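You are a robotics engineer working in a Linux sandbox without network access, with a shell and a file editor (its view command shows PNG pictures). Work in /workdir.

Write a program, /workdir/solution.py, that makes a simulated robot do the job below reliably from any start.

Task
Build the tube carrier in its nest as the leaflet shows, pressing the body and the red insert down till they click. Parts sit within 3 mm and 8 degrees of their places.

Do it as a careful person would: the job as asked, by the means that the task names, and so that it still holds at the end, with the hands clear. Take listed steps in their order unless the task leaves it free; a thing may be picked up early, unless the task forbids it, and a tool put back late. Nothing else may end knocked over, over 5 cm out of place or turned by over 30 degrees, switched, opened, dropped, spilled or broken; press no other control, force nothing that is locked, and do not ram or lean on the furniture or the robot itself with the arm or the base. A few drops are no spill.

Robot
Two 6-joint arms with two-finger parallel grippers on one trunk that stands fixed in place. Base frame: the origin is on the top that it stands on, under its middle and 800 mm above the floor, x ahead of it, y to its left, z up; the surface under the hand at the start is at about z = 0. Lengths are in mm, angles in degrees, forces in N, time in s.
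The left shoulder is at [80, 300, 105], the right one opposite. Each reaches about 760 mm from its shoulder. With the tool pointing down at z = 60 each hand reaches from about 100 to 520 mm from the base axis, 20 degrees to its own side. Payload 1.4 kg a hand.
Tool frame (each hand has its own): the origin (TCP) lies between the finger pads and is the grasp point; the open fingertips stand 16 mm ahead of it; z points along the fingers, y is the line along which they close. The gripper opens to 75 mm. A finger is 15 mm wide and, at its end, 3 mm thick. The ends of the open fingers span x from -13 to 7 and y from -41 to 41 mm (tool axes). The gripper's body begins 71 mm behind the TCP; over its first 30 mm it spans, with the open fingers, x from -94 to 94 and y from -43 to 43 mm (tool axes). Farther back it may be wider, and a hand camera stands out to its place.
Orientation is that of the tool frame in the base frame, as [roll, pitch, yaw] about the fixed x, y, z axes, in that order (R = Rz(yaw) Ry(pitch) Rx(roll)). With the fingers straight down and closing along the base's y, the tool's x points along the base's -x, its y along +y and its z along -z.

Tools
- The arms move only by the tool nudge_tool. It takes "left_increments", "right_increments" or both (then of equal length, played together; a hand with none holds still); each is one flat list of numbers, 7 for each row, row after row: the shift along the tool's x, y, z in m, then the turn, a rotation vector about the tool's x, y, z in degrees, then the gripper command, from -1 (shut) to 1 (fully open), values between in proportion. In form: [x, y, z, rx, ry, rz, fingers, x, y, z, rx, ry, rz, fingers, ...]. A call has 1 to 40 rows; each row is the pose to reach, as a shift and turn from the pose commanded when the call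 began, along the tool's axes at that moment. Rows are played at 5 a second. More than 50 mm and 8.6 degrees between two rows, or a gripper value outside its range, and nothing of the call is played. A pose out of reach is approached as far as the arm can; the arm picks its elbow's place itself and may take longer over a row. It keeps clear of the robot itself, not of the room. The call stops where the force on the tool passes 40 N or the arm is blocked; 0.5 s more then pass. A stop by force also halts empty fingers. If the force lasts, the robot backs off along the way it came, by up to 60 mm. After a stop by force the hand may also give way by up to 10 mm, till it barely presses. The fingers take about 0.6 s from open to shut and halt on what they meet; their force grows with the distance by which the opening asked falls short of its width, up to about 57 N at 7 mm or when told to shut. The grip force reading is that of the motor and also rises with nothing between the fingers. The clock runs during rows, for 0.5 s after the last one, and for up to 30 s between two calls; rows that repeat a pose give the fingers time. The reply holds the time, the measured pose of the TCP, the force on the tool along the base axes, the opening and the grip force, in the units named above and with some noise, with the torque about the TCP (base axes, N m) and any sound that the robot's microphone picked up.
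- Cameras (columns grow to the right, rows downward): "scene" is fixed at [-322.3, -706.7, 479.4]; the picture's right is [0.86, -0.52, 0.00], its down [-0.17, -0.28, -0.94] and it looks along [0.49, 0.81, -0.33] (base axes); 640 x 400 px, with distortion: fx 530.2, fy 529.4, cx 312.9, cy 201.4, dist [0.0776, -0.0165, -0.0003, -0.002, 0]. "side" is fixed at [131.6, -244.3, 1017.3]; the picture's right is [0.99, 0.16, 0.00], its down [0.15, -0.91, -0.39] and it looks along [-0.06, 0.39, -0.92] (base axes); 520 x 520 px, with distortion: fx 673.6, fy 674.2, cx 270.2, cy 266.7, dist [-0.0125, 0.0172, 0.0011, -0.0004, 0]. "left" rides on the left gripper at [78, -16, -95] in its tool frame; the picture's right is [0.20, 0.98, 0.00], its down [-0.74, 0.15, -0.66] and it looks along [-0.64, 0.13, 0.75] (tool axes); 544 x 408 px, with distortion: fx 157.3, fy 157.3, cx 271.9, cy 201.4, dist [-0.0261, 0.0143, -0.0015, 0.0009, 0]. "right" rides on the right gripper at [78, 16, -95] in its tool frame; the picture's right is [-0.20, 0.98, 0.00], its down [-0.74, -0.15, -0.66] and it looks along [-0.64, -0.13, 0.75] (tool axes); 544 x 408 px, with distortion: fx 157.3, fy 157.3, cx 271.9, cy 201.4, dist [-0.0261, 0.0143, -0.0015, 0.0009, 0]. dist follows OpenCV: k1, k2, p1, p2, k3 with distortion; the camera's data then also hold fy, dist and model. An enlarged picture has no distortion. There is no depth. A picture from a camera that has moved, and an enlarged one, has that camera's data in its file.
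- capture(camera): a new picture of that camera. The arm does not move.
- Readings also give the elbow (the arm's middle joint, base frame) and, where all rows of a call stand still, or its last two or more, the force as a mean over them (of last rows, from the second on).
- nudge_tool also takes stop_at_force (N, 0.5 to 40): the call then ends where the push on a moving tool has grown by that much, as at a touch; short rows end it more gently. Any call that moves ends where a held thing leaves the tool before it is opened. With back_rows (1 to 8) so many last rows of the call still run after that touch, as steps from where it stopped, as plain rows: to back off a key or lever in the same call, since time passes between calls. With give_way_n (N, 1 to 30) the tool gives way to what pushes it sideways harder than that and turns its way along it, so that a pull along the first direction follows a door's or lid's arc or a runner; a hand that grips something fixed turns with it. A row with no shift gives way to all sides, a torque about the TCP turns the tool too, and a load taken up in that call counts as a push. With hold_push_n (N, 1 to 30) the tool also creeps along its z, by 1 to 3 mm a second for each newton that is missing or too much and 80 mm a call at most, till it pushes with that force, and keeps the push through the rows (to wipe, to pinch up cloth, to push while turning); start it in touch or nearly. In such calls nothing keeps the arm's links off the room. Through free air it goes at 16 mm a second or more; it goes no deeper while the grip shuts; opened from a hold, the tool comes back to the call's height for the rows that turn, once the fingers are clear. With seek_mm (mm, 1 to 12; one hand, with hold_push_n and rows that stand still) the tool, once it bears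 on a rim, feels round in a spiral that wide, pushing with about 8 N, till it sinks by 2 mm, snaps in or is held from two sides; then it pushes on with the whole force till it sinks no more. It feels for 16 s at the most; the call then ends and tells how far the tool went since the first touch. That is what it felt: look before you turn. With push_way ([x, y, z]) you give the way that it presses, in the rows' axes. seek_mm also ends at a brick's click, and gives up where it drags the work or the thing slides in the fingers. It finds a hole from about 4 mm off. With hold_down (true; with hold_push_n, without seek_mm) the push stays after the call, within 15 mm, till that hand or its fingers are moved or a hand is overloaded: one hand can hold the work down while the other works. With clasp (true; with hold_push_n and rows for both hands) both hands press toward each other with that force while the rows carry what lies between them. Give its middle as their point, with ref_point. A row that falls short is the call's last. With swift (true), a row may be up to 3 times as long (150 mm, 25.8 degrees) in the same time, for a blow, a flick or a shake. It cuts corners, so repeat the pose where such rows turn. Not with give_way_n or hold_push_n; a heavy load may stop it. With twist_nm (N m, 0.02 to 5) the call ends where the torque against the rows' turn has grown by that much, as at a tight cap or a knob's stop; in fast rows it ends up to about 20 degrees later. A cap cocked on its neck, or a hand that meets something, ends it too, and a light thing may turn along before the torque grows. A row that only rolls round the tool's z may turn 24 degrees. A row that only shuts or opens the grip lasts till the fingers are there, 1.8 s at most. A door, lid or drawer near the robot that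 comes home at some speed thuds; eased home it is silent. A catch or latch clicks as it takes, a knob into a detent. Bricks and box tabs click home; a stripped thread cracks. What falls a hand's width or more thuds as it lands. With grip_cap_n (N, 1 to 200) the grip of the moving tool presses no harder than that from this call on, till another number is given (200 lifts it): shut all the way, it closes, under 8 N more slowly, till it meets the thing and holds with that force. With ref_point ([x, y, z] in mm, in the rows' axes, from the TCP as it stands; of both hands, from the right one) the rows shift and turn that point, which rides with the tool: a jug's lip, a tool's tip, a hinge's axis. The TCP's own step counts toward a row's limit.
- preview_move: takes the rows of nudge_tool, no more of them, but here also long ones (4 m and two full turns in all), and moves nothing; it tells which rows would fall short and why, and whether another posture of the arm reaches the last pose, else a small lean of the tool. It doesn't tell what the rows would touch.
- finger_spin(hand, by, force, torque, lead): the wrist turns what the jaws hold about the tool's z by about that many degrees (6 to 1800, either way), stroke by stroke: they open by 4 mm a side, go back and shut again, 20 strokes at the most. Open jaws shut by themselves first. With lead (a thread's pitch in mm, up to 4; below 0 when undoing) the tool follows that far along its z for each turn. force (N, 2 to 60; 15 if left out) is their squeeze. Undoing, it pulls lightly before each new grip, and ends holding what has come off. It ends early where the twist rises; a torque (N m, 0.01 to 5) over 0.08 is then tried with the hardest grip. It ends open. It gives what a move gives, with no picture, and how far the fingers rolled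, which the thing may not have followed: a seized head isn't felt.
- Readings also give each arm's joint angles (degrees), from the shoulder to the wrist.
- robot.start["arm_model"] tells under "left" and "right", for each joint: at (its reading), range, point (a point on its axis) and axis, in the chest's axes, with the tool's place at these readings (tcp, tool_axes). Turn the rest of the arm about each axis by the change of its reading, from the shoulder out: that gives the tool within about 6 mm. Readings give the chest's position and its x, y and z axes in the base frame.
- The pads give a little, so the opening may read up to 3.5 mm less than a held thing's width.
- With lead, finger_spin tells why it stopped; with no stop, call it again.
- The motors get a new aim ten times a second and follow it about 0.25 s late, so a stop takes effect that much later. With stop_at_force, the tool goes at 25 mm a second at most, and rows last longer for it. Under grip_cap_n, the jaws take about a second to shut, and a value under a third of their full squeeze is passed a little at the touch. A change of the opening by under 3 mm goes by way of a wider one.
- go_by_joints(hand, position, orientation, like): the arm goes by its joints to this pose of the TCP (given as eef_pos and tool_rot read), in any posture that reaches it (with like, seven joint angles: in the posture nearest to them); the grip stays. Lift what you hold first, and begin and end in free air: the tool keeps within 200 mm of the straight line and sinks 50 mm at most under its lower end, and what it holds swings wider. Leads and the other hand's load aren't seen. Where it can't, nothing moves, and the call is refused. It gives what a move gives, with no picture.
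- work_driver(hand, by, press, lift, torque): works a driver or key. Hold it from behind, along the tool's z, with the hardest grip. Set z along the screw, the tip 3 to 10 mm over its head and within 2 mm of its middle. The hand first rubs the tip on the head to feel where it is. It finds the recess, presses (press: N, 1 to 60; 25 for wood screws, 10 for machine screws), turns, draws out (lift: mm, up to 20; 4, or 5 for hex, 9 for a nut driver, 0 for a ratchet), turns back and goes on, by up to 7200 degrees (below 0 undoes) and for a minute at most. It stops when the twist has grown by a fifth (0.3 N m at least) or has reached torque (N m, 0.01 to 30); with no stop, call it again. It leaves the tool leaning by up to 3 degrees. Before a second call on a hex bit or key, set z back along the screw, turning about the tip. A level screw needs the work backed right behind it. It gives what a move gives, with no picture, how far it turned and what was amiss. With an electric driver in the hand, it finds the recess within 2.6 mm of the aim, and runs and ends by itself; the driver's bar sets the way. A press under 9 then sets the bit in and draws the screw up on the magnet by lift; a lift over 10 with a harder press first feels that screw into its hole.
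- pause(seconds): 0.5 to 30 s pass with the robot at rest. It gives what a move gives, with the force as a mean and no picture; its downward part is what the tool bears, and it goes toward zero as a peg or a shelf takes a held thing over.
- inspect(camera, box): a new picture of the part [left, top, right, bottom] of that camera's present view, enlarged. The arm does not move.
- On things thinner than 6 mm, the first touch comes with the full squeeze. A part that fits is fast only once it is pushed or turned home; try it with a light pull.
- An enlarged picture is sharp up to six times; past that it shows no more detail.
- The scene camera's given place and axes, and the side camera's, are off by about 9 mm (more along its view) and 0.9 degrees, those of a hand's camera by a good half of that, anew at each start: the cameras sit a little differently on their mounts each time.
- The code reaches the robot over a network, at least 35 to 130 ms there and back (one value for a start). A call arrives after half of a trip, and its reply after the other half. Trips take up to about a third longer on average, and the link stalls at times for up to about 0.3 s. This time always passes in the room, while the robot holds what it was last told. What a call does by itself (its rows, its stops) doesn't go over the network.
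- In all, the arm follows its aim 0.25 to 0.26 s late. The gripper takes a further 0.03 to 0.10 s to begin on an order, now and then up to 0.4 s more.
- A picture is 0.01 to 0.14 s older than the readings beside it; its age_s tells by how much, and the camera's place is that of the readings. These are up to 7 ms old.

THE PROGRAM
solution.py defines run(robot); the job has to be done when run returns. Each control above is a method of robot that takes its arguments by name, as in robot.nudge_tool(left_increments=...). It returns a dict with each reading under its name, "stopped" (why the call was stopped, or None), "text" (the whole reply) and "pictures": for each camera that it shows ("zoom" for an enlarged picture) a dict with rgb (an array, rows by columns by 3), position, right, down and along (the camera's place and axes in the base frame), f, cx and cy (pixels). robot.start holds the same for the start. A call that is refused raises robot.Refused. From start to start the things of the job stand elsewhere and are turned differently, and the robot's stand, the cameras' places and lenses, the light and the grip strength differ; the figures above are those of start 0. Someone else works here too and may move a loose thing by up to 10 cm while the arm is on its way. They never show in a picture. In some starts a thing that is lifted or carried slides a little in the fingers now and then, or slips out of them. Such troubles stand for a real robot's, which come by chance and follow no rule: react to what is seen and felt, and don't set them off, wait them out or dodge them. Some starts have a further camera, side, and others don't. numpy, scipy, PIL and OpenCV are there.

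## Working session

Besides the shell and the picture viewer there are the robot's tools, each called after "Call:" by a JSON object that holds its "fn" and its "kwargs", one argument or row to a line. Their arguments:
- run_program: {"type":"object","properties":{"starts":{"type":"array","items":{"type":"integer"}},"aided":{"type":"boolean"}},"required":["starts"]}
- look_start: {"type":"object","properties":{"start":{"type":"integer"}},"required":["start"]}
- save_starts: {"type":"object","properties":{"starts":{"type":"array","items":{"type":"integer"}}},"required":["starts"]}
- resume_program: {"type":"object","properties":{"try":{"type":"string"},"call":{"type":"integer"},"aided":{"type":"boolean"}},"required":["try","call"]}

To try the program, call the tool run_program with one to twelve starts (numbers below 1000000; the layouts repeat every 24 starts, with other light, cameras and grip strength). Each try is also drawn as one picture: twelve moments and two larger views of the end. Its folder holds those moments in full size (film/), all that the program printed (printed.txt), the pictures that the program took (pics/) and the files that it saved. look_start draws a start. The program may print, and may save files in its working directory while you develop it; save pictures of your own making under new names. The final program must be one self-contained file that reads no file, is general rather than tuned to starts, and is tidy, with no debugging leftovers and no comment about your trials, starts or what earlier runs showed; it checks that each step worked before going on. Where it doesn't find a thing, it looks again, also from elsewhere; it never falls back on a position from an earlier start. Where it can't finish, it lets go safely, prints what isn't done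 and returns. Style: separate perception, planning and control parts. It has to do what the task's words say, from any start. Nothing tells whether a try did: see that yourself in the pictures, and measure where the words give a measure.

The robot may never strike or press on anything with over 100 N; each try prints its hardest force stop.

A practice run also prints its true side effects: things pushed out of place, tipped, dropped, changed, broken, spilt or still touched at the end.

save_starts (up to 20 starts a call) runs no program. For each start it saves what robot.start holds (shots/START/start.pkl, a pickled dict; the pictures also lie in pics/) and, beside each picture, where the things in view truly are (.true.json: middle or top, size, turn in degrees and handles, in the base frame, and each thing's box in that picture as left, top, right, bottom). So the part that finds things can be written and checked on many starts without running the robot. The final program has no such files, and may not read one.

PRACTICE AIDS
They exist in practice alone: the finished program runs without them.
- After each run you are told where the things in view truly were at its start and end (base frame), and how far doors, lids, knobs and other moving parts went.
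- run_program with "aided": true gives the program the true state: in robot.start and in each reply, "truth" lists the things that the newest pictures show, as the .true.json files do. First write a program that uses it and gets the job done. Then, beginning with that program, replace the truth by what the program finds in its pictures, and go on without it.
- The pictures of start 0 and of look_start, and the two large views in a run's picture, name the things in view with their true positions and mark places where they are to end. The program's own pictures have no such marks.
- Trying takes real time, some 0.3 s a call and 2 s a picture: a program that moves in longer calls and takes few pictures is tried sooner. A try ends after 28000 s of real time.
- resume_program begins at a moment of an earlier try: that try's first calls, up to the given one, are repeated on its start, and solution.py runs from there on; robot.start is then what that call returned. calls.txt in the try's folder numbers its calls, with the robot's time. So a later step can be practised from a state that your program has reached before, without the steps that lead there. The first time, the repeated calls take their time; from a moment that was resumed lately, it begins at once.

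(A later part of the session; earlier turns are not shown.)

```bash
cd /workdir && cat src/d_detect.py src/e_eye.py src/f_kin.py
```

```text
# ======================================================================================================
# Perception: finding things on the table
# ======================================================================================================

TABLE_CORNER, TABLE_SIZE = np.array([-130, -270]), (620, 940)
TOP_RIMS = {'nest': (20.15, 26.55), 'foot': (13.4, 18.5), 'ring': (7.2, 11.7), 'capsule': (5.7,), 'body': (11, 16),
            'insert': (7, 10.5, 13.3)}
TINTS = {'ring': (0.6, 0.2, -0.8), 'capsule': (-0.7, 0, 0.7), 'insert': (0.8, -0.5, -0.3)}


def plan_view(view, height, slant):
    """The picture laid on a level plane at 1 mm a pixel, and where that is seen with no more than a given slant."""
    x, y = np.meshgrid(*(np.arange(n, dtype=np.float32) + start for n, start in zip(TABLE_SIZE, TABLE_CORNER)))
    pixels = view.project(np.dstack([x, y, np.full_like(x, height)]))
    steep = np.hypot(x - view.pose.p[0], y - view.pose.p[1]) < slant * (view.pose.p[2] - height)
    return view.colours(pixels), view.shows(pixels) & steep


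def annulus(radius, width, size):
    """A soft ring of unit weight, and the doubled angle of its normal."""
    y, x = np.mgrid[-size:size + 1, -size:size + 1]
    ring = np.exp(-0.5 * ((np.hypot(x, y) - radius) / width) ** 2)
    return (ring / ring.sum()).astype(np.float32), (2 * np.arctan2(y, x)).astype(np.float32)


@dataclass
class Hint:
    """A place in a wide picture that looks like the top of an upright thing."""
    name: str
    score: float
    base: np.ndarray

    @property
    def top(self):
        return self.base + SHAPES[self.name].height * Z


def hints_of(view, name):
    """Where the rims and the colour of a thing's top face show in a wide picture."""
    shape, base = SHAPES[name], NEST_PLATE * (name == 'nest')
    rgb, seen = plan_view(view, base + shape.height, slant=1.6)
    left, top, width, height = cv2.boundingRect(seen.astype(np.uint8))
    rgb, seen = rgb[top:top + height, left:left + width], seen[top:top + height, left:left + width]
    cos2, sin2 = edge_field(rgb, 0.8, 0.02)
    size, score = int(1.5 * shape.radius) + 8, 0
    for scale in (0.9, 0.95, 1, 1.05, 1.1):
        rings = [annulus(scale * radius, 0.8, size) for radius in TOP_RIMS[name]]
        ring, angle = sum(ring for ring, _ in rings) / len(rings), rings[0][1]
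        score = np.maximum(score, cv2.filter2D(cos2, -1, ring * np.cos(angle)) + cv2.filter2D(sin2, -1, ring * np.sin(angle)))
    if name in TINTS:
        tint = (np.log(rgb + 20) @ TINTS[name]).astype(np.float32)
        contrast = annulus(0.7 * shape.radius, 1.5, size)[0] - annulus(shape.radius + 7, 1.5, size)[0]
        score = 0.6 * score + np.clip(cv2.filter2D(tint, -1, contrast), -0.3, 0.4)
    rows, columns = np.nonzero(seen & (score > 0.5) & (score == maximum_filter(score, 21)))
    return [Hint(name, float(score[row, column]), np.r_[TABLE_CORNER + (left + column, top + row), base])
            for row, column in zip(rows, columns)]


def sightings(view):
    """The round things in a wide picture: for each, the hints at what it may be, the best one first."""
    groups = []
    for hint in sorted((hint for name in TOP_RIMS for hint in hints_of(view, name)), key=lambda hint: -hint.score):
        for group in groups:
            apart = np.linalg.norm(np.cross(hint.top - group[0].top, unit(hint.top - view.pose.p)))
            if apart < 0.8 * SHAPES[group[0].name].radius:
                group.append(hint)
                break
        else:
            groups.append([hint])
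    return groups


@dataclass
class Leaflet:
    """The leaning leaflet, as an obstacle: the frame's y runs along its lower edge and x points behind it."""
    frame: Pose
    span: tuple
    WIDTH, HEIGHT, SLOPE = 420, 270, 0.505

    def distance(self, points):
        x, y, z = np.moveaxis(self.frame.inner(points), -1, 0)
        outside = np.stack([(self.SLOPE * z - x) / np.hypot(1, self.SLOPE), self.span[0] - y, y - self.span[1], z - self.HEIGHT])
        return np.linalg.norm(np.maximum(outside, 0), axis=0) + np.minimum(outside.max(axis=0), 0)


def find_leaflet(view):
    """The leaflet by its lower edge: the nearest long straight line across the table. What is hidden counts to it."""
    rgb, seen = plan_view(view, 0, slant=2.4)
    field = np.dstack([*edge_field(rgb, 1.2, 0.015), seen]).astype(np.float32)
    offsets, steps = np.arange(190, 480), np.arange(-520, 420, 4)
    window, lines = Leaflet.WIDTH // 4, []
    for yaw in np.arange(-32, 32, 0.5):
        frame = Pose((0, 300, 0), turn(Z, yaw))
        warp = np.column_stack([4 * frame.R[:2, 1], frame.R[:2, 0], frame.outer((offsets[0], steps[0], 0))[:2] - TABLE_CORNER])
        cos2, sin2, seen = cv2.split(cv2.warpAffine(field, warp, (len(steps), len(offsets)), flags=cv2.INTER_LINEAR | cv2.WARP_INVERSE_MAP))
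        sums = np.cumsum(seen * (np.maximum(cos2 * np.cos(np.radians(2 * yaw)) + sin2 * np.sin(np.radians(2 * yaw)), 0) - 0.3), axis=1)
        sums = sums[:, window:] - sums[:, :-window]
        lines += [(sums[i].max(), yaw, offsets[i], sums[i]) for i in np.nonzero(sums.max(axis=1) > 10)[0]]
    if not lines:
        return None
    best, yaw, _, _ = max(lines, key=lambda line: line[0])
    score, _, offset, row = min((line for line in lines if line[1] == yaw and line[0] > 0.6 * best), key=lambda line: line[2])
    starts = steps[:-window][row > score - 2]
    return Leaflet(Pose((0, 300, 0), turn(Z, yaw)) @ Pose(offset * X), (starts.min(), starts.max() + Leaflet.WIDTH))


# ======================================================================================================
# Perception: a hand's camera
# ======================================================================================================

class Eye:
    """Takes pictures with one hand's camera and places them by that hand's read pose."""
    PALM = [(x, y, z) for x in (-94, 7) for y in (-45, 45) for z in (-62, -101)]

    def __init__(self, robot, arm):
        self.robot, self.arm = robot, arm
        self.lens = robot.start['pictures'][arm.side]
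        given = Pose(self.lens['position'], np.transpose([self.lens[key] for key in ('right', 'down', 'along')]))
        self.nominal = self.mount = arm.pose.inverse() @ given
        self.trust = 0.0

    @property
    def pose(self):
        return self.arm.pose @ self.mount

    def fingers(self):
        return Solid(Fingers(self.arm.opening), self.arm.pose, (10, 10, 10), 0.3)

    def wide(self):
        side = self.arm.side
        view = View(self.robot.capture(camera=side)['pictures'][side], self.pose)
        fingers = Fingers(self.arm.opening)
        for block in (fingers.surface(-1), fingers.surface(1), self.PALM):
            view.cover(self.arm.pose.outer(block))
        return view

    def zoom(self, solids, margin):
        """An enlarged picture of the solids, with so many mm around them."""
        points = np.concatenate([s.pose.outer(s.shape.edges(s.pose.inner(self.pose.p))[0]) for s in solids])
        local = self.pose.inner(points)
        pixels = cv2.projectPoints(local, np.zeros(3), np.zeros(3), camera_matrix(self.lens), np.array(self.lens['dist'], float))[0][:, 0]
        size = np.array(self.lens['rgb'].shape[1::-1])
        low, high = np.clip(pixels.min(axis=0), 0, size), np.clip(pixels.max(axis=0), 0, size)
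        share = np.clip(((high - low + 2 * margin * self.lens['f'] / local[:, 2].mean()) / size).max(), 1 / 6, 0.9)
        corner = np.clip((low + high - share * size) / 2, 0, (1 - share) * size)
        box = [int(round(value)) for value in (*corner, *(corner + share * size))]
        return View(self.robot.inspect(camera=self.arm.side, box=box)['pictures']['zoom'], self.pose)

    def calibrate(self):
        """Finds where the camera truly sits, from the fingers' outline. It keeps the clearest of its tries."""
        if self.trust > 0.88:
            return
        view = self.zoom([self.fingers()], 16)
        view.pose = self.arm.pose @ self.nominal
        fingers = refine(view, search(view, [self.fingers()], 18, 18))[0]
        if fingers.support > max(self.trust, 0.6):
            self.trust, self.mount = fingers.support, fingers.pose.inverse() @ view.pose

    def identify(self, hints):
        """What an enlarged picture shows at a sighting: (name, solid), or (None, None)."""
        guesses = [(hint.name, Solid(SHAPES[hint.name], Pose(hint.base), (8, 8, 8), 4)) for hint in hints]
        view = self.zoom([solid for _, solid in guesses], 12)
        fits = [(name, refine(view, search(view, [solid], 7, 22))[0]) for name, solid in guesses]
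        name, solid = max(fits, key=lambda fit: fit[1].support)
        solid = best_fit(view, solid, 3, 8)
        standing = abs(solid.pose.p[2] - NEST_PLATE * (name == 'nest')) < 22 and angle_between(solid.pose.axis, Z) < 12
        return (name, solid) if solid.support > 0.6 and standing else (None, None)


# ======================================================================================================
# Planning: the arm's kinematics
# ======================================================================================================

class Kinematics:
    """One arm, from the robot's own description of it. All methods work on many postures at once."""

    def __init__(self, model, chest):
        self.joints = [i for i, axis in enumerate(model['axis']) if np.any(axis)]
        self.home, self.range, points, axes = (np.array(model[key], float)[self.joints]
                                               for key in ('at', 'range', 'point', 'axis'))
        self.points, self.axes = chest.outer(points), unit(axes) @ chest.R.T
        self.tool = chest @ Pose(model['tcp'], np.transpose(model['tool_axes']))
        self.base = self.points[0] * (1, 1, 0)

    def forward(self, angles):
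        """The tool's places and axes, and the joints' points and axes."""
        R, p = np.tile(np.eye(3), (len(angles), 1, 1)), np.zeros((len(angles), 3))
        points, axes = [], []
        for point, axis, angle in zip(self.points, self.axes, (angles - self.home).T):
            points.append(R @ point + p)
            axes.append(R @ axis)
            R = R @ turn(axis, angle[:, None])
            p = points[-1] - R @ point
        return R @ self.tool.p + p, R @ self.tool.R, np.stack(points, axis=1), np.stack(axes, axis=1)

    def inverse(self, poses, spare):
        """The elbow-up joint angles for tool poses, so many degrees short of the limits, and whether they get there."""
        p, R = np.array([pose.p for pose in poses]), np.array([pose.R for pose in poses])
        azimuth = np.degrees(np.arctan2(p[:, 1] - self.base[1], p[:, 0] - self.base[0]))
        heading = np.degrees(np.arctan2(-R[:, 0, 1], R[:, 1, 1]))
        angles = np.tile([0.0, 10, 110, 60, 90, 0], (len(poses), 1))
        angles[:, 0], angles[:, 5] = azimuth * np.sign(self.axes[0, 2]), wrap(heading - azimuth) * np.sign(self.axes[5, 2])
        for _ in range(20):
            now_p, now_R, points, axes = self.forward(angles)
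            miss = np.hstack([p - now_p, 200 * np.radians(rotation_vector(R @ now_R.transpose(0, 2, 1)))])
            if np.abs(miss).max() < 0.1:
                break
            slopes = np.concatenate([np.cross(axes, now_p[:, None] - points), 200 * axes], axis=2)
            step = np.linalg.solve(slopes @ slopes.transpose(0, 2, 1) + 25 * np.eye(6), slopes @ miss[..., None])[..., 0]
            step = np.degrees(step) * np.minimum(1, 0.45 / np.maximum(np.abs(step).max(axis=1, keepdims=True), 1e-9))
            angles = np.clip(angles + step, self.range[:, 0] + spare, self.range[:, 1] - spare)
        return angles, np.linalg.norm(miss, axis=1) < 0.5
```

```bash
cd /workdir && cat src/g_plan.py src/h_arm.py src/i_job.py
```

```text
# ======================================================================================================
# Planning: clearance, grips and paths
# ======================================================================================================

TRAVEL_HEIGHT = 105.0
GRIP_ROOM = 16.0


@dataclass
class Post:
    """An upright cylinder on the table."""
    centre: np.ndarray
    radius: float
    top: float

    def distance(self, points):
        side = np.linalg.norm(points[..., :2] - self.centre[:2], axis=-1) - self.radius
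        above = points[..., 2] - self.top
        return np.hypot(np.maximum(side, 0), np.maximum(above, 0)) + np.minimum(np.maximum(side, above), 0)


@dataclass
class Rod:
    """All that lies within a radius of a line between two points."""
    start: np.ndarray
    end: np.ndarray
    radius: float

    def distance(self, points):
        line, offset = self.end - self.start, points - self.start
        share = np.clip((offset * line).sum(axis=-1) / (line * line).sum(axis=-1), 0, 1)
        return np.linalg.norm(offset - share[..., None] * line, axis=-1) - self.radius


def trunk_obstacles(centre):
    centre = centre * (1, 1, 0)
    return [Post(centre, 53, 68), Post(centre, 37, 105), Rod(centre + 100 * Z, centre + (-190, 0, 550), 24)]


def hand_balls(opening, mount):
    """Centres (tool frame) and radii of balls that make up the hand."""
    fingers = Fingers(opening)
    balls = [(*point, 0) for side in (-1, 1) for point in fingers.surface(side)]
    balls += [(x, y, -86, 18) for x in np.linspace(-80, -7, 5) for y in np.linspace(-29, 29, 4)]
    balls += [(-44, 0, -115, 33), (-44, 0, -145, 33), (*(mount.p + (4, 0, -7)), 21)]
    balls += [(share * mount.p[0], share * mount.p[1], -122, 18) for share in (0, 0.25, 0.5, 0.75)]
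    balls = np.array(balls, float)
    return balls[:, :3], balls[:, 3]


def pointing_down(heading, pitch):
    """Tool axes with the camera on the side against the heading, and the fingers pitched toward the heading."""
    return turn(Z, heading) @ turn(Y, -pitch) @ np.diag([-1.0, 1, -1])


def bearing(pose):
    """The heading and pitch of a tool that points about down."""
    heading = np.degrees(np.arctan2(-pose.R[0, 1], pose.R[1, 1]))
    return heading, np.degrees(np.arctan2(pose.axis @ polar(1, heading), -pose.axis[2]))


def ideal_hold(name, pitch):
    """The pose in the tool frame at which a part is to be gripped."""
    R, depth = pointing_down(0, pitch).T, FITS[name].grip_depth
    up, middle = R[:, 2], np.array([0.5, 0, Fingers.TIP])
    lowest = min(up @ (x, 0, Fingers.TIP) for x in (-4.5, 7))
    return Pose(middle + up * (lowest + depth - SHAPES[name].height - up @ middle), R)


def aligned(hand, hold, point, axis):
    """The hand's pose, with the least turn, that puts what it holds (tool frame) on a point and along an axis."""
    R = lean(hand.R @ hold.axis, axis) @ hand.R
    return Pose(point - R @ hold.p, R)


class Planner:
    """Chooses poses and paths for one arm that keep it clear of the given obstacles and of itself."""
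    PITCHES = (0, -10, 10, -20, 20, -28)
    LOOKOUTS = ((185, -10, 0), (185, -45, 0), (185, -85, 0), (310, -68, 0), (185, 40, 0), (320, -62, -45), (185, -28, 25),
                (185, -65, 25), (330, -78, 20), (260, -30, -35), (185, -108, 0), (185, 15, -25), (260, 50, 0), (185, 75, 0))

    def __init__(self, kinematics, eye):
        self.kinematics, self.eye = kinematics, eye
        self.base = kinematics.base

    def azimuth(self, point):
        return np.degrees(np.arctan2(point[1] - self.base[1], point[0] - self.base[0]))

    def stance(self, pose):
        """A pose as radius and azimuth from the arm's base, height, the wrist's roll and pitch."""
        azimuth, (heading, pitch) = self.azimuth(pose.p), bearing(pose)
        return np.array([np.linalg.norm((pose.p - self.base)[:2]), azimuth, pose.p[2], wrap(heading - azimuth), pitch])

    def pose(self, stance):
        radius, azimuth, height, roll, pitch = stance
        return Pose(self.base + polar(radius, azimuth, height), pointing_down(azimuth + roll, pitch))

    def lookouts(self):
        """Poses from which the camera sees the table piece by piece."""
        inward = np.sign(self.base[1])
        return [self.pose((radius, inward * azimuth, 125 - 0.1 * (radius - 185), inward * roll, 0))
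                for radius, azimuth, roll in self.LOOKOUTS]

    def body(self, angles):
        """This arm at its present angles, as obstacles to the other one."""
        tcp, _, points, _ = (part[0] for part in self.kinematics.forward(angles[None]))
        chain = [self.base, *points[1:], tcp]
        return [Rod(start, end, radius) for start, end, radius in zip(chain, chain[1:], (48, 40, 40, 45, 50, 75))]

    def clearance(self, poses, opening, obstacles):
        """For each pose the least distance from hand and wrist to anything; minus infinity where out of reach."""
        angles, reached = self.kinematics.inverse(poses, spare=5)
        joints = self.kinematics.forward(angles)[2]
        centres, radii = hand_balls(opening, self.eye.mount)
        centres = np.concatenate([[pose.outer(centres) for pose in poses], joints[:, 3:5]], axis=1)
        radii = np.r_[radii, 42, 42]
        shoulder, elbow = joints[:, 1:2], joints[:, 2:3]
        own = [Post(self.base, 40, 65), Rod(shoulder - 25 * Z, shoulder, 42), Rod(shoulder, elbow, 32)]
        least = np.min([(thing.distance(centres) - radii).min(axis=1) for thing in (*own, *obstacles)], axis=0)
        return np.where(reached, least, -np.inf)

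    def approaches(self, hold, point, opening, obstacles):
        """Ways to bring a hold (tool frame) straight down to a point: (merit, clearance, pose there), the best first."""
        pitch = np.degrees(np.arctan2(-hold.axis[0], -hold.axis[2])) * -1
        rolls = np.arange(-130, 131, 10)
        poses = [aligned(Pose(R=pointing_down(self.azimuth(point) + roll, pitch)), hold, point, Z) for roll in rolls]
        columns = [pose.shifted(share * max(TRAVEL_HEIGHT - pose.p[2], 15) * Z) for pose in poses for share in (0, 0.2, 0.5, 1)]
        clearance = self.clearance(columns, opening, obstacles).reshape(len(poses), -1).min(axis=1)
        merit = np.minimum(clearance, 12 + 0.25 * (np.minimum(clearance, 28) - 12)) - 0.02 * np.abs(rolls) - 0.25 * abs(pitch)
        return sorted(zip(merit, clearance, poses), key=lambda way: -way[0])

    def sweep(self, start, end):
        """Poses from one to another that go round the arm's base, in steps that make a row each."""
        a, b = self.stance(start), self.stance(end)
        change = np.abs(b - a)
        length = np.linalg.norm([change[0], np.radians(change[1]) * max(a[0], b[0]), change[2]])
        count = 1 + int(max(length / 30, np.hypot(abs(b[1] + b[3] - a[1] - a[3]), change[4]) / 6))
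        tilts = [Pose(R=self.pose(stance).R.T @ pose.R) for stance, pose in ((a, start), (b, end))]
        return [self.pose(a + share * (b - a)) @ tilts[0].toward(tilts[1], share) for share in np.arange(1, count + 1) / count]

    def path(self, start, end, opening, obstacles):
        """The direct way if that is about as clear as its ends, else the best one by a stop between; or None."""
        def least(poses):
            return self.clearance(poses, opening, obstacles).min()

        ends = [least([pose]) for pose in (start, end)]
        wanted = min(15, *(value - 2 for value in ends if np.isfinite(value)))
        ways = [self.sweep(start, end)]
        if least(ways[0]) < wanted:
            a, b = self.stance(start), self.stance(end)
            stops = [self.pose((radius, azimuth, max(a[2], b[2], TRAVEL_HEIGHT), roll, 0))
                     for radius in (185, 225, 280, 340) for azimuth in (a[1], (a[1] + b[1]) / 2, b[1]) for roll in {a[3], b[3], 0}]
            ways += [self.sweep(start, stop) + self.sweep(stop, end) for stop in stops]
        clearances = [least(way) for way in ways]
        best = max(range(len(ways)), key=lambda i: min(clearances[i], wanted) - 0.02 * len(ways[i]))
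        return ways[best] if clearances[best] > min(0, wanted) else None


# ======================================================================================================
# Control: one arm
# ======================================================================================================

class Dropped(Failure):
    """The part is no longer between the fingers."""


class Arm:
    """Moves one arm. Every move is the difference from the pose that it reads to the pose that is wanted."""
    FULL_OPENING = 75.0

    def __init__(self, robot, side):
        self.robot, self.side = robot, side
        start = robot.start
        chest = Pose(start['chest position'], np.transpose(start['chest axes']))
        self.kinematics = Kinematics(start['arm_model'][side], chest)
        self.jaws = self.FULL_OPENING
        self.clicks = 0
        self.read(start)
        self.eye = Eye(robot, self)
        self.planner = Planner(self.kinematics, self.eye)

    def read(self, reply):
        def value(name):
            return np.array(reply[f'{self.side}_{name}'], float)

        self.pose = Pose(value('eef_pos'), Rotation.from_euler('xyz', value('tool_rot'), degrees=True).as_matrix())
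        self.angles = value('joint angles')[self.kinematics.joints]
        self.force, self.opening = value('wrist_force'), float(value('opening'))
        self.stopped = reply.get('stopped')
        self.short = 'out of reach' in reply.get('text', '')
        self.clicks += 'click' in reply.get('text', '')

    def play(self, poses, **options):
        """Runs through the poses, a row each. Tells whether it got through all of them."""
        origin = self.pose
        for first in range(0, len(poses), 40):
            steps = [origin.inverse() @ pose for pose in poses[first:first + 40]]
            rows = [(*step.p / 1000, *rotation_vector(step.R), 2 * self.jaws / self.FULL_OPENING - 1) for step in steps]
            self.read(self.robot.nudge_tool(**{f'{self.side}_increments': np.ravel(rows).tolist()}, **options))
            if self.stopped or self.short:
                return False
            origin = origin @ steps[-1]
        return True

    def line(self, goal, step=20.0, **options):
        distance, angle = self.pose.gap(goal)
        count = 1 + int(max(distance / step, angle / 5))
        return self.play([self.pose.toward(goal, (i + 1) / count) for i in range(count)], **options)

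    def settle(self, goal, within, tries=4):
        """Goes to a pose, and makes up for what the soft joints leave short of it."""
        for _ in range(tries):
            if not self.line(goal):
                return False
            distance, angle = self.pose.gap(goal)
            if distance < within and angle < within + 0.3:
                break
        return True

    def feel(self, shift, force, step=2.0):
        """Moves slowly and stops at a touch. Tells whether the way was free."""
        return self.line(self.pose.shifted(shift), step, stop_at_force=force)

    def set_jaws(self, opening, **options):
        self.jaws = float(np.clip(opening, 0, self.FULL_OPENING))
        self.play([self.pose] * 2, **options)

    def rise(self, height=TRAVEL_HEIGHT, up=Z):
        if self.pose.p[2] < height - 8:
            self.line(self.pose.shifted((height - self.pose.p[2]) * up))

    def travel(self, goal, obstacles):
        """Goes through free air to a pose at travelling height."""
        path = self.planner.path(self.pose, goal, max(self.jaws, self.opening), obstacles)
        if path is None:
            return False
        return self.play(path) and (self.pose.gap(goal)[0] < 5 or self.line(goal))


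# ======================================================================================================
# The job
# ======================================================================================================

class Bench:
    """What is known of the table: loose parts, the nest with what is built in it, and obstacles."""

    def __init__(self):
        self.loose = {}
        self.built = {}
        self.leaflet = None
        self.trunk = Solid(SHAPES['trunk'], Pose(), (10, 10, 4), 2)
        self.clutter = []

    def knows(self, name):
        return name in self.loose or name in self.built

    def note(self, name, solid):
        (self.built if name == 'nest' else self.loose)[name] = solid

    def seat(self, name):
        """Where a part's underside belongs: on its host's axis, at its height over the nest's plate."""
        nest, host = self.built['nest'].pose, self.built[FITS[name].host].pose
        return nest @ Pose((*nest.inner(host.p)[:2], FITS[name].seat))

    def obstacles(self, apart=None):
        things = trunk_obstacles(self.trunk.pose.p) + self.clutter + [self.leaflet] * (self.leaflet is not None)
        things += [Post(solid.pose.p, solid.shape.radius, solid.shape.height) for name, solid in self.loose.items() if name != apart]
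        if apart != 'nest':
            things += [Post(solid.pose.p, solid.shape.radius, NEST_PLATE + solid.shape.height + (FITS[name].seat if name in FITS else 0))
                       for name, solid in self.built.items()]
        return things

    def is_vacant(self, point):
        """Whether a loose part could stand there."""
        return np.linalg.norm(point[:2]) > 40 and (self.leaflet is None or self.leaflet.distance(point) > 0)


class Builder:
    """Carries out the leaflet's steps, and checks each one."""

    def __init__(self, robot):
        self.left, self.right = Arm(robot, 'left'), Arm(robot, 'right')
        self.arm = self.left
        self.bench = Bench()

    def obstacles(self, apart=None):
        other = self.right if self.arm is self.left else self.left
        return self.bench.obstacles(apart) + other.planner.body(other.angles)

    # ---- finding things

    def recognise(self, groups, wanted):
        """Has a close look at the sightings that may be one of the wanted things."""
        for hints in groups:
            missing = [name for name in wanted if not self.bench.knows(name)]
            likely = [hint for hint in hints if hint.name in missing and hint.score > hints[0].score - 0.15]
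            if not likely or not self.bench.is_vacant(likely[0].base):
                continue
            known = [*self.bench.loose.values(), *self.bench.built.values()]
            if any(np.linalg.norm((solid.pose.p - hints[0].base)[:2]) < 18 for solid in known):
                continue
            name, solid = self.arm.eye.identify(hints)
            if name is not None and name not in self.bench.built:
                self.bench.note(name, solid)

    def survey(self, wanted):
        arm = self.arm
        arm.rise()
        arm.jaws = arm.FULL_OPENING
        for lookout in arm.planner.lookouts():
            if all(map(self.bench.knows, wanted)):
                return
            if arm.planner.clearance([lookout], arm.jaws, self.obstacles())[0] > 12 and arm.travel(lookout, self.obstacles()):
                arm.eye.calibrate()
                self.recognise(sightings(arm.eye.wide()), wanted)
        missing = [name for name in wanted if not self.bench.knows(name)]
        if missing:
            raise Failure(f'cannot find the {" or the ".join(missing)}')

    # ---- picking up

    def choose_grip(self, name):
        planner, part, width = self.arm.planner, self.bench.loose[name], 2 * SHAPES[name].radius
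        options = []
        for pitch in planner.PITCHES:
            hold = ideal_hold(name, pitch)
            pick = planner.approaches(hold, part.pose.p, width + GRIP_ROOM, self.obstacles(name))[0]
            place = planner.approaches(hold, self.bench.seat(name).p, width + GRIP_ROOM, self.obstacles('nest'))[0]
            options.append((min(pick[0], place[0]), min(pick[1], place[1]), hold, pick[2]))
        _, clearance, hold, pose = max(options, key=lambda option: option[0])
        if clearance < 0:
            raise Failure(f'no room to grip the {name}')
        return hold, pose

    def hover(self, pose):
        if not self.arm.travel(pose.shifted(max(TRAVEL_HEIGHT - pose.p[2], 15) * Z), self.obstacles()):
            raise Failure('the way is blocked')

    def pick(self, name):
        arm, bench = self.arm, self.bench
        width = 2 * SHAPES[name].radius
        hold, pose = self.choose_grip(name)
        arm.jaws = width + GRIP_ROOM
        self.hover(pose)
        del bench.loose[name]
        self.recognise(sightings(arm.eye.wide()), [name])
        if name not in bench.loose:
            raise Failure(f'the {name} is gone')
        hold, pose = self.choose_grip(name)
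        self.hover(pose)
        part, depth = bench.loose[name], FITS[name].grip_depth
        for gap, doubt in ((25, 12), (5, 6), (5, 3), (5, 3), (5, 3)):
            arm.settle(aligned(arm.pose, hold, part.pose.p + (depth + gap) * part.pose.axis, part.pose.axis), 0.6 if gap < 10 else 3)
            view = arm.eye.zoom([part], doubt + 4)
            part = best_fit(view, replace(part, slack=(5, 5, 5), lean_slack=2), doubt, 8, [arm.eye.fingers()])
            if part.support < 0.5:
                raise Failure(f'the {name} is gone')
            miss = part.pose.inner((arm.pose @ hold).p)
            if gap < 10 and np.hypot(*miss[:2]) < 1.0:
                break
        goal = aligned(arm.pose, hold, part.pose.p, part.pose.axis)
        if not arm.feel(goal.p - arm.pose.p, 6):
            raise Failure('the fingers met something')
        arm.settle(goal, 0.7, tries=2)
        arm.set_jaws(0, grip_cap_n=30)
        del bench.loose[name]
        held = replace(part, pose=arm.pose.inverse() @ part.pose)
        arm.line(arm.pose.shifted(20 * part.pose.axis))
        held = self.check_hold(held)
        arm.rise()
        return held

    def check_hold(self, held):
        arm = self.arm
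        solid = replace(held, pose=arm.pose @ held.pose, slack=(3, 3, 3), lean_slack=3)
        solid = best_fit(arm.eye.zoom([solid], 8), solid, 5, 6, [arm.eye.fingers()])
        if solid.support < 0.4:
            raise Dropped('dropped')
        return replace(solid, pose=arm.pose.inverse() @ solid.pose)

    # ---- putting in

    def look_at_nest(self, held, doubt):
        """Measures the stack in the nest, and the part in the fingers, in one picture."""
        arm, bench = self.arm, self.bench
        names = [name for name in bench.built if 'body' not in bench.built or name not in ('ring', 'capsule')]
        stack = [replace(bench.built[name], slack=(0.5, 0.5, 0.3), lean_slack=0.3) for name in names]
        stack[0] = replace(stack[0], slack=(5, 5, 5), lean_slack=2)
        carried = [replace(held, pose=arm.pose @ held.pose, slack=(1.5, 1.5, 1.5), lean_slack=1.5)] if held else []
        view = arm.eye.zoom(stack + carried, doubt + 2)
        fingers = [arm.eye.fingers()]
        if held:
            carried = refine(view, search(view, carried, 3, 3, fingers), fingers)
            held = replace(carried[0], pose=arm.pose.inverse() @ carried[0].pose)
        stack = refine(view, search(view, stack, doubt, doubt, fingers + carried), fingers + carried)
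        stack = refine(view, search(view, stack, 1.5, 3, fingers + carried), fingers + carried)
        bench.built.update(zip(names, stack))
        return held

    def place(self, name, held):
        arm, bench, fit = self.arm, self.bench, FITS[name]
        width = 2 * SHAPES[name].radius
        _, clearance, pose = arm.planner.approaches(held.pose, bench.seat(name).p, width + GRIP_ROOM, self.obstacles('nest'))[0]
        self.hover(pose)
        self.look_at_nest(None, 30 if name == 'foot' else 12)
        for gap, doubt in ((15, 6), (3, 4), (3, 2), (3, 2), (3, 2), (3, 2), (3, 2)):
            seat = bench.seat(name)
            arm.settle(aligned(arm.pose, held.pose, seat.outer((fit.mouth - fit.seat + gap) * Z), seat.axis), 0.3 if gap < 10 else 2)
            held = self.look_at_nest(held, doubt)
            miss = bench.seat(name).inner((arm.pose @ held.pose).p)
            if gap < 10 and np.hypot(*miss[:2]) < 0.5:
                break
        seat = bench.seat(name)
        depth = max(0, SHAPES[name].height - fit.grip_depth)
        rest = max(0, fit.mouth - fit.seat - depth + 1)
        arm.feel(seat.outer(rest * Z) - (arm.pose @ held.pose).p - 2 * seat.axis * (rest == 0), 4, 1.5)
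        held = self.look_at_nest(held, 3)
        if fit.clicks:
            clicks = arm.clicks
            for _ in range(8):
                arm.line(arm.pose.shifted(-4 * seat.axis), 1)
                if arm.clicks > clicks:
                    break
            held = self.look_at_nest(held, 4)
        arm.set_jaws(width + 10)
        arm.line(arm.pose.shifted(30 * seat.axis))
        bench.built[name] = Solid(SHAPES[name], bench.seat(name))
        self.look_at_nest(None, 6)
        arm.rise()

    def build(self):
        self.bench.leaflet = find_leaflet(self.arm.eye.wide())
        self.survey(('nest', *ORDER))
        for name in ORDER:
            self.place(name, self.pick(name))


def run(robot):
    Builder(robot).build()
```

```bash
cd /workdir && cat dev/mk.sh dev/hooks.py dev/debug.py dev/lib.py
```

```text
#!/bin/bash
cd /workdir
if [ "$1" = final ]; then cat src/*.py > solution.py; else
 (cat src/*.py; echo; echo "_HOOKS = r'''"; cat dev/hooks.py $1; echo "'''"; cat dev/debug.py) > solution.py; fi
python -m py_compile solution.py && wc -l solution.py
for m in ('survey', 'pick', 'place'): _trace(Builder, m)
_trace(Eye, 'calibrate', lambda e, r: print('  mount', e.mount.p, 'trust %.2f' % e.trust))
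_trace(Eye, 'identify', lambda e, r, hints: print('  #%d identify' % _N[0], [(h.name, round(h.score, 2)) for h in hints], hints[0].base, '->', r[1] and _sol(r[1])))
_trace(Builder, 'choose_grip', lambda b, r, n: print('  grip', b.arm.planner.stance(r[1])))
_trace(Builder, 'check_hold', lambda b, r, h: print('  #%d hold' % _N[0], _sol(r), 'expected', h.pose.p))
def _nest(b, r, held, doubt):
    n = b.bench.built['nest']
    print('  #%d' % _N[0], _sol(n), ' | '.join('%s %s %.2f' % (k, n.pose.inner(s.pose.p), s.support) for k, s in b.bench.built.items() if k != 'nest'))
    if r:
        w = b.arm.pose @ r.pose; seat = b.bench.seat(_name(r))
        print('      held', _sol(r), 'from seat', seat.inner(w.p), 'lean', np.degrees(w.axis @ seat.R)[:2])
_trace(Builder, 'look_at_nest', _nest)
_best_fit = best_fit
def best_fit(view, solid, across, along, others=()):
    r = _best_fit(view, solid, across, along, others)
    if others: print('  #%d fit' % _N[0], _sol(r), 'in tool', others[0].pose.inner(r.pose.p))
    return r


# ---------------- debugging harness (dev builds only)
import pickle, traceback, time as _time, builtins
np.set_printoptions(precision=2, suppress=True, linewidth=200)
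_LOG = []; _N = [0]; _T = [0.0]
class _Rec:
    def __init__(self, robot):
        self.robot = robot; self.start = robot.start; self.Refused = robot.Refused
        _LOG.append(('start', {}, robot.start))
    def __getattr__(self, name):
        def f(**kw):
            r = getattr(self.robot, name)(**kw)
            _LOG.append((name, kw, r)); _N[0] += 1
            if 'time' in r and r['time'] is not None: _T[0] = r['time']
            if name == 'nudge_tool':
                side = 'left' if 'left_increments' in kw else 'right'
                rows = np.reshape(kw[side + '_increments'], (-1, 7))
                extra = {k: v for k, v in r.items() if not k.startswith(('left_', 'right_', 'chest')) and k not in ('time', 'text', 'pictures', 'truth') and v is not None and 'joints allow' not in k}
                print('   #%d t%.0f %s n%d d%s g%.0f %s -> p%s F%s op%.1f %s' % (_N[0], r['time'], side[0], len(rows), rows[-1, :3] * 1000, (rows[-1, 6] + 1) * 37.5,
                      {k: v for k, v in kw.items() if 'increments' not in k} or '', np.array(r[side + '_eef_pos']), np.array(r[side + '_wrist_force']), r[side + '_opening'], extra or ''))
            return r
        return f
def _name(solid):
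    return next((n for n, s in SHAPES.items() if s is solid.shape), 'fingers')
def _draw(view, solids, others=(), k=1.0):
    im = cv2.resize((255 * (np.clip(view.rgb[:, :, ::-1], 0, 255) / 255) ** .75).astype('uint8'), None, fx=k, fy=k)
    for s in solids:
        P, T = s.outline(view, [o for o in (*solids, *others) if o is not s])
        if len(P) == 0: continue
        uv = view.project(P); off, cl = find_edges(view, uv, view.normals(P, T), 2)
        for p, o, w in zip(uv, off, cl):
            cv2.circle(im, (int(p[0] * k * 16), int(p[1] * k * 16)), 12, (0, 255, 0) if w > .3 and abs(o) < 1 else (0, 255, 255), -1, cv2.LINE_AA, 4)
    return im
_FITS = {}
_refine = refine
def refine(view, solids, others=(), **kw):
    out = _refine(view, solids, others, **kw)
    _FITS.setdefault(_N[0], (view, []))[1].append((out, others))
    return out
def _flush():
    for n, (view, fits) in sorted(_FITS.items()):
        best = {}
        for out, others in fits:
            key = tuple(map(_name, out))
            if key not in best or len(out) > 1 or out[0].support >= best[key][0][0].support: best[key] = (out, others)
        top = max(s.support for out, _ in best.values() for s in out)
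        show = [v for v in best.values() if any(len(v[1]) for v in best.values()) or v[0][0].support == top]
        solids = [s for out, _ in show for s in out]
        others = [o for _, os in show for o in os if _name(o) == 'fingers'][:1]
        im = _draw(view, solids, others)
        txt = '#%d ' % n + ' '.join('%s %.2f' % (_name(s)[:4], s.support) for s in solids)
        cv2.putText(im, txt, (3, 16), 0, .55, (0, 0, 0), 3); cv2.putText(im, txt, (3, 16), 0, .55, (255, 255, 255), 1)
        cv2.imwrite('fit_%03d.jpg' % n, im)
    _FITS.clear()
def _trace(cls, meth, after=None):
    old = getattr(cls, meth)
    def new(self, *a, **kw):
        if after is None: print('== %s %s t%.0f' % (meth, ' '.join(x for x in a if isinstance(x, str)), _T[0]))
        try:
            r = old(self, *a, **kw)
        except Failure as e:
            print('!! %s in %s: %s' % (type(e).__name__, meth, e)); raise
        if after: after(self, r, *a, **kw)
        return r
    setattr(cls, meth, new)
def _sol(s): return '%s p%s lean%s sup %.2f' % (_name(s), s.pose.p, np.degrees(s.pose.axis[:2]), s.support)
exec(_HOOKS)
_run = run
def run(robot):
    t0 = _time.time()
    try:
        _run(_Rec(robot))
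    except Exception:
        print(traceback.format_exc())
    finally:
        _flush()
        pickle.dump(_LOG, open('log.pkl', 'wb'))
        print('\n' * 3 + 'END calls %d pics %d t %.0f real %.0f' % (_N[0], sum(n in ('capture', 'inspect') for n, _, _ in _LOG), _T[0], _time.time() - t0))
import glob, pickle, sys, time
for _f in sorted(glob.glob('/workdir/src/*.py')):
    exec(compile(open(_f).read(), _f, 'exec'))
np.set_printoptions(precision=2, suppress=True, linewidth=200)
def load(s):
    return pickle.load(open(glob.glob(f'/workdir/runs/0[01][09]_start{s}/log.pkl')[0],'rb'))
def reading(r, side='left'):
    return Pose(r[side+'_eef_pos'], Rotation.from_euler('xyz', r[side+'_tool_rot'], degrees=True).as_matrix())
def given(pic):
    return Pose(pic['position'], np.array([pic['right'], pic['down'], pic['along']]).T)
def draw(view, solids, others=(), size=400, gamma=.8):
    pts=[]; 
    for s in solids:
        P,T=s.outline(view,[o for o in (*solids,*others) if o is not s])
        if len(P)==0: continue
        uv=view.project(P); off,cl=find_edges(view,uv,view.normals(P,T),2); pts.append((uv,off,cl))
    uv,off,cl=(np.concatenate(x) for x in zip(*pts))
    lo=uv.min(0); hi=uv.max(0); mid=(lo+hi)/2; half=(hi-lo).max()/2*1.15+4; k=size/2/half
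    M=np.array([[k,0,size/2-k*mid[0]],[0,k,size/2-k*mid[1]]])
    im=cv2.warpAffine((255*(view.rgb[:,:,::-1]/255)**gamma).astype('uint8'),M,(size,size),flags=cv2.INTER_CUBIC)
    for p,o,w in zip(uv,off,cl):
        q=M@np.r_[p,1]
        cv2.circle(im,(int(q[0]*16),int(q[1]*16)),14,(0,255,0) if w>.3 and abs(o)<1 else (0,255,255),-1,cv2.LINE_AA,4)
    return im
def label(im,t):
    cv2.putText(im,t,(3,14),0,.45,(0,0,0),3); cv2.putText(im,t,(3,14),0,.45,(255,255,255),1); return im
def sheet(ims,n,path='/workdir/dev/a.png'):
    ims=list(ims)+[np.zeros_like(ims[0])]*(-len(ims)%n)
    cv2.imwrite(path,np.vstack([np.hstack(ims[i:i+n]) for i in range(0,len(ims),n)]))
def wide_view(pic, hand, mount, opening=75):
    v=View(pic,hand@mount); f=Fingers(opening)
    for side in (-1,1): v.cover(hand.outer(f.surface(side)))
    v.cover(hand.outer([(x,y,z) for x in (-94,7) for y in (-45,45) for z in (-62,-101)]))
    return v
def survey_views(s):
    mounts={s:Pose(*m) for s,m in pickle.load(open('/workdir/dev/mounts.pkl','rb')).items()}
    L=load(s); st=L[0][2]
    views=[wide_view(st['pictures']['left'],reading(st),mounts[s])]
    for n,k,r in L:
        if n=='nudge_tool': hand=reading(r)
        if n=='capture': views.append(wide_view(r['pictures']['left'],hand,mounts[s]))
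    return {t['name'].split()[-1]:t for t in st['truth']},views
```

View /workdir/start0/pics/000_side.png

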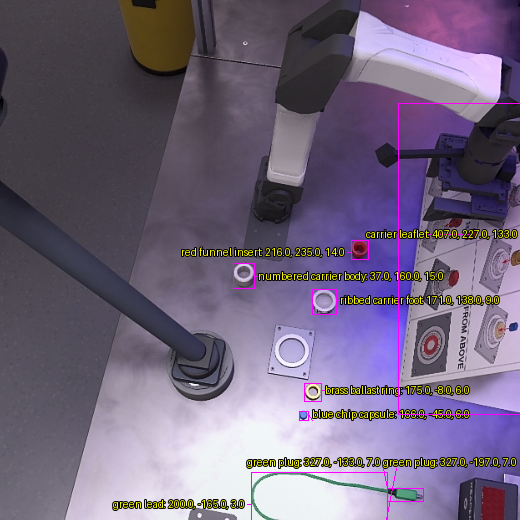

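View /workdir/start0/pics/000_left.png

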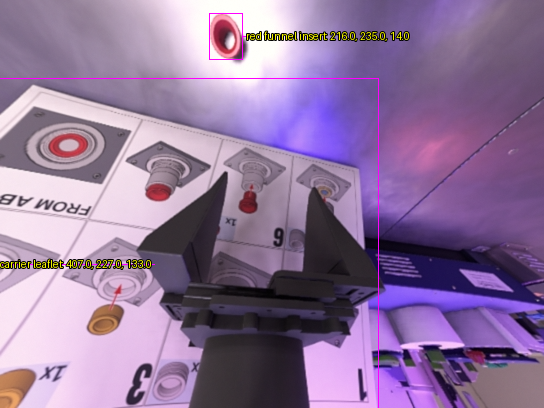

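```bash
cd /workdir && ls runs | tr '\n' ' '; echo; cat dev/an12.py; cat dev/e6.py | head -80; ls runs/011_start14 runs/011_start14/film | head -80 | tr '\n' ' '
```

```text
003_start4 004_start4 005_start4 006_start4 007_start4 008_start4 009_start0 009_start1 009_start10 009_start11 009_start2 009_start3 009_start4 009_start5 009_start6 009_start7 009_start8 009_start9 010_start12 010_start13 010_start14 010_start15 010_start16 010_start17 010_start18 010_start19 010_start20 010_start21 010_start22 010_start23 011_start14 012_start14 013_start14 014_start1 014_start14 014_start15 014_start18 014_start21 014_start3 
exec(open('/workdir/dev/lib.py').read())
class R:
    def __init__(s,st): s.start=st
for s in map(int,sys.argv[1:]):
    T,views=survey_views(s); st=load(s)[0][2]
    b=Builder(R(st))
    t=T['leaflet']; d=polar(1,t['yaw']); d*=np.sign(d[1]); nrm=np.array([d[1],-d[0],0])
    b.bench.leaflet=Leaflet(Pose(np.r_[t['centre'][:2],0]-nrm*(t['size'][1]/2+5),np.array([nrm,d,Z]).T),(-220,220))
    for n in ORDER: b.bench.loose[n]=Solid(SHAPES[n],Pose(np.r_[T[n]['centre'][:2],0]))
    best=max((h for v in views[2:] for h in hints_of(v,'nest')),key=lambda h:h.score)
    b.bench.built['nest']=Solid(SHAPES['nest'],Pose(best.base))
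    txt='%d nest(%d,%d) look %s'%(s,*best.base[:2],''.join('.x'[int(c<12)] for c in b.arm.planner.clearance(b.arm.planner.lookouts(),75,b.obstacles())))
    for n in ORDER:
        try:
            hold,pose=b.choose_grip(n); P=b.arm.planner; w=2*SHAPES[n].radius+GRIP_ROOM
            pick=P.approaches(hold,b.bench.loose[n].pose.p,w,b.obstacles(n))[0]; pl=P.approaches(hold,b.bench.seat(n).p,w,b.obstacles('nest'))[0]
            stn=P.stance(pose); up=lambda q:q.shifted((TRAVEL_HEIGHT-q.p[2])*Z)
            path=P.path(up(pose),up(pl[2]),w,b.obstacles())
            txt+=' | %s r%d roll%d p%d c%d/%d(%d) path %s'%(n[:3],stn[0],stn[3],round(stn[4]),pick[1],pl[1],P.stance(pl[2])[3],path and '%d'%P.clearance(path,w,b.obstacles()).min())
        except Failure as e: txt+=' | FAIL %s %s'%(n,T[n]['centre'])
        b.bench.built[n]=Solid(SHAPES[n],b.bench.seat(n)); del b.bench.loose[n]
    print(txt,flush=True)
def _exp(robot):
    b = Builder(robot); arm = b.left
    rng = np.random.default_rng(1)
    def play(shifts, **k):
        o = arm.pose
        arm.play([o.shifted(s) for s in shifts], **k)
    arm.travel(arm.planner.pose((230, -55, 115, 0, 0)), b.obstacles())
    home = arm.pose.p.copy()
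    out = {}
    for mode in ('creep', 'hold0', 'hold3', 'half', 'dither', 'stairs'):
        for trial in range(3):
            play([home - arm.pose.p + 10 * Z] * 2)
            goal = home + np.r_[rng.normal(0, 3, 2), -10]
            errs = []
            for it in range(4):
                d = goal - arm.pose.p
                if mode == 'creep':
                    play([d if it == 0 else 0 * d])
                elif mode == 'hold0': play([d])
                elif mode == 'hold3': play([d] * 4)
                elif mode == 'half': play([d * (1 if it == 0 else .6)] * 2)
                elif mode == 'dither':
                    play([d] + [d + polar(a, 120 * i + 180 * (i % 2), 0) for i, a in enumerate((3, 2.5, 2, 1.5, 1, .5))] + [d])
                elif mode == 'stairs':
                    if it: goal = goal - 3 * Z; d = goal - arm.pose.p
                    play([d / 2, d, d])
                errs.append(arm.pose.p - goal)
            p0 = arm.pose.p
            play([-1.5 * Z * (i + 1) for i in range(8)], stop_at_force=8)
            errs.append(arm.pose.p - goal + 12 * Z)
            out.setdefault(mode, []).append(errs)
            play([12 * Z])
    pickle.dump(out, open('out.pkl', 'wb'))
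    for m, e in out.items():
        e = np.array(e)
        print('R', m, 'lat', np.sqrt((e[..., :2] ** 2).sum(2).mean(0)), 'z', e[..., 2].mean(0))
run = _exp
runs/011_start14: calls.txt film film.png fit_003.jpg fit_005.jpg fit_006.jpg fit_007.jpg fit_010.jpg fit_011.jpg fit_012.jpg fit_015.jpg fit_019.jpg fit_024.jpg fit_027.jpg fit_033.jpg fit_036.jpg fit_039.jpg fit_044.jpg fit_049.jpg fit_052.jpg fit_057.jpg fit_059.jpg fit_062.jpg fit_066.jpg fit_069.jpg fit_074.jpg fit_078.jpg fit_083.jpg fit_086.jpg fit_088.jpg fit_093.jpg fit_098.jpg fit_103.jpg fit_105.jpg fit_108.jpg fit_112.jpg fit_116.jpg fit_121.jpg fit_126.jpg fit_129.jpg fit_132.jpg fit_137.jpg fit_142.jpg fit_147.jpg fit_152.jpg fit_157.jpg fit_162.jpg fit_164.jpg fit_167.jpg fit_171.jpg fit_174.jpg fit_177.jpg fit_182.jpg fit_185.jpg fit_188.jpg fit_193.jpg fit_198.jpg fit_203.jpg fit_205.jpg fit_214.jpg fit_217.jpg fit_221.jpg fit_225.jpg fit_228.jpg fit_233.jpg fit_239.jpg fit_242.jpg fit_244.jpg fit_249.jpg fit_254.jpg fit_259.jpg fit_264.jpg fit_269.jpg fit_274.jpg fit_276.jpg fit_285.jpg fit_288.jpg log.pkl pics 
```

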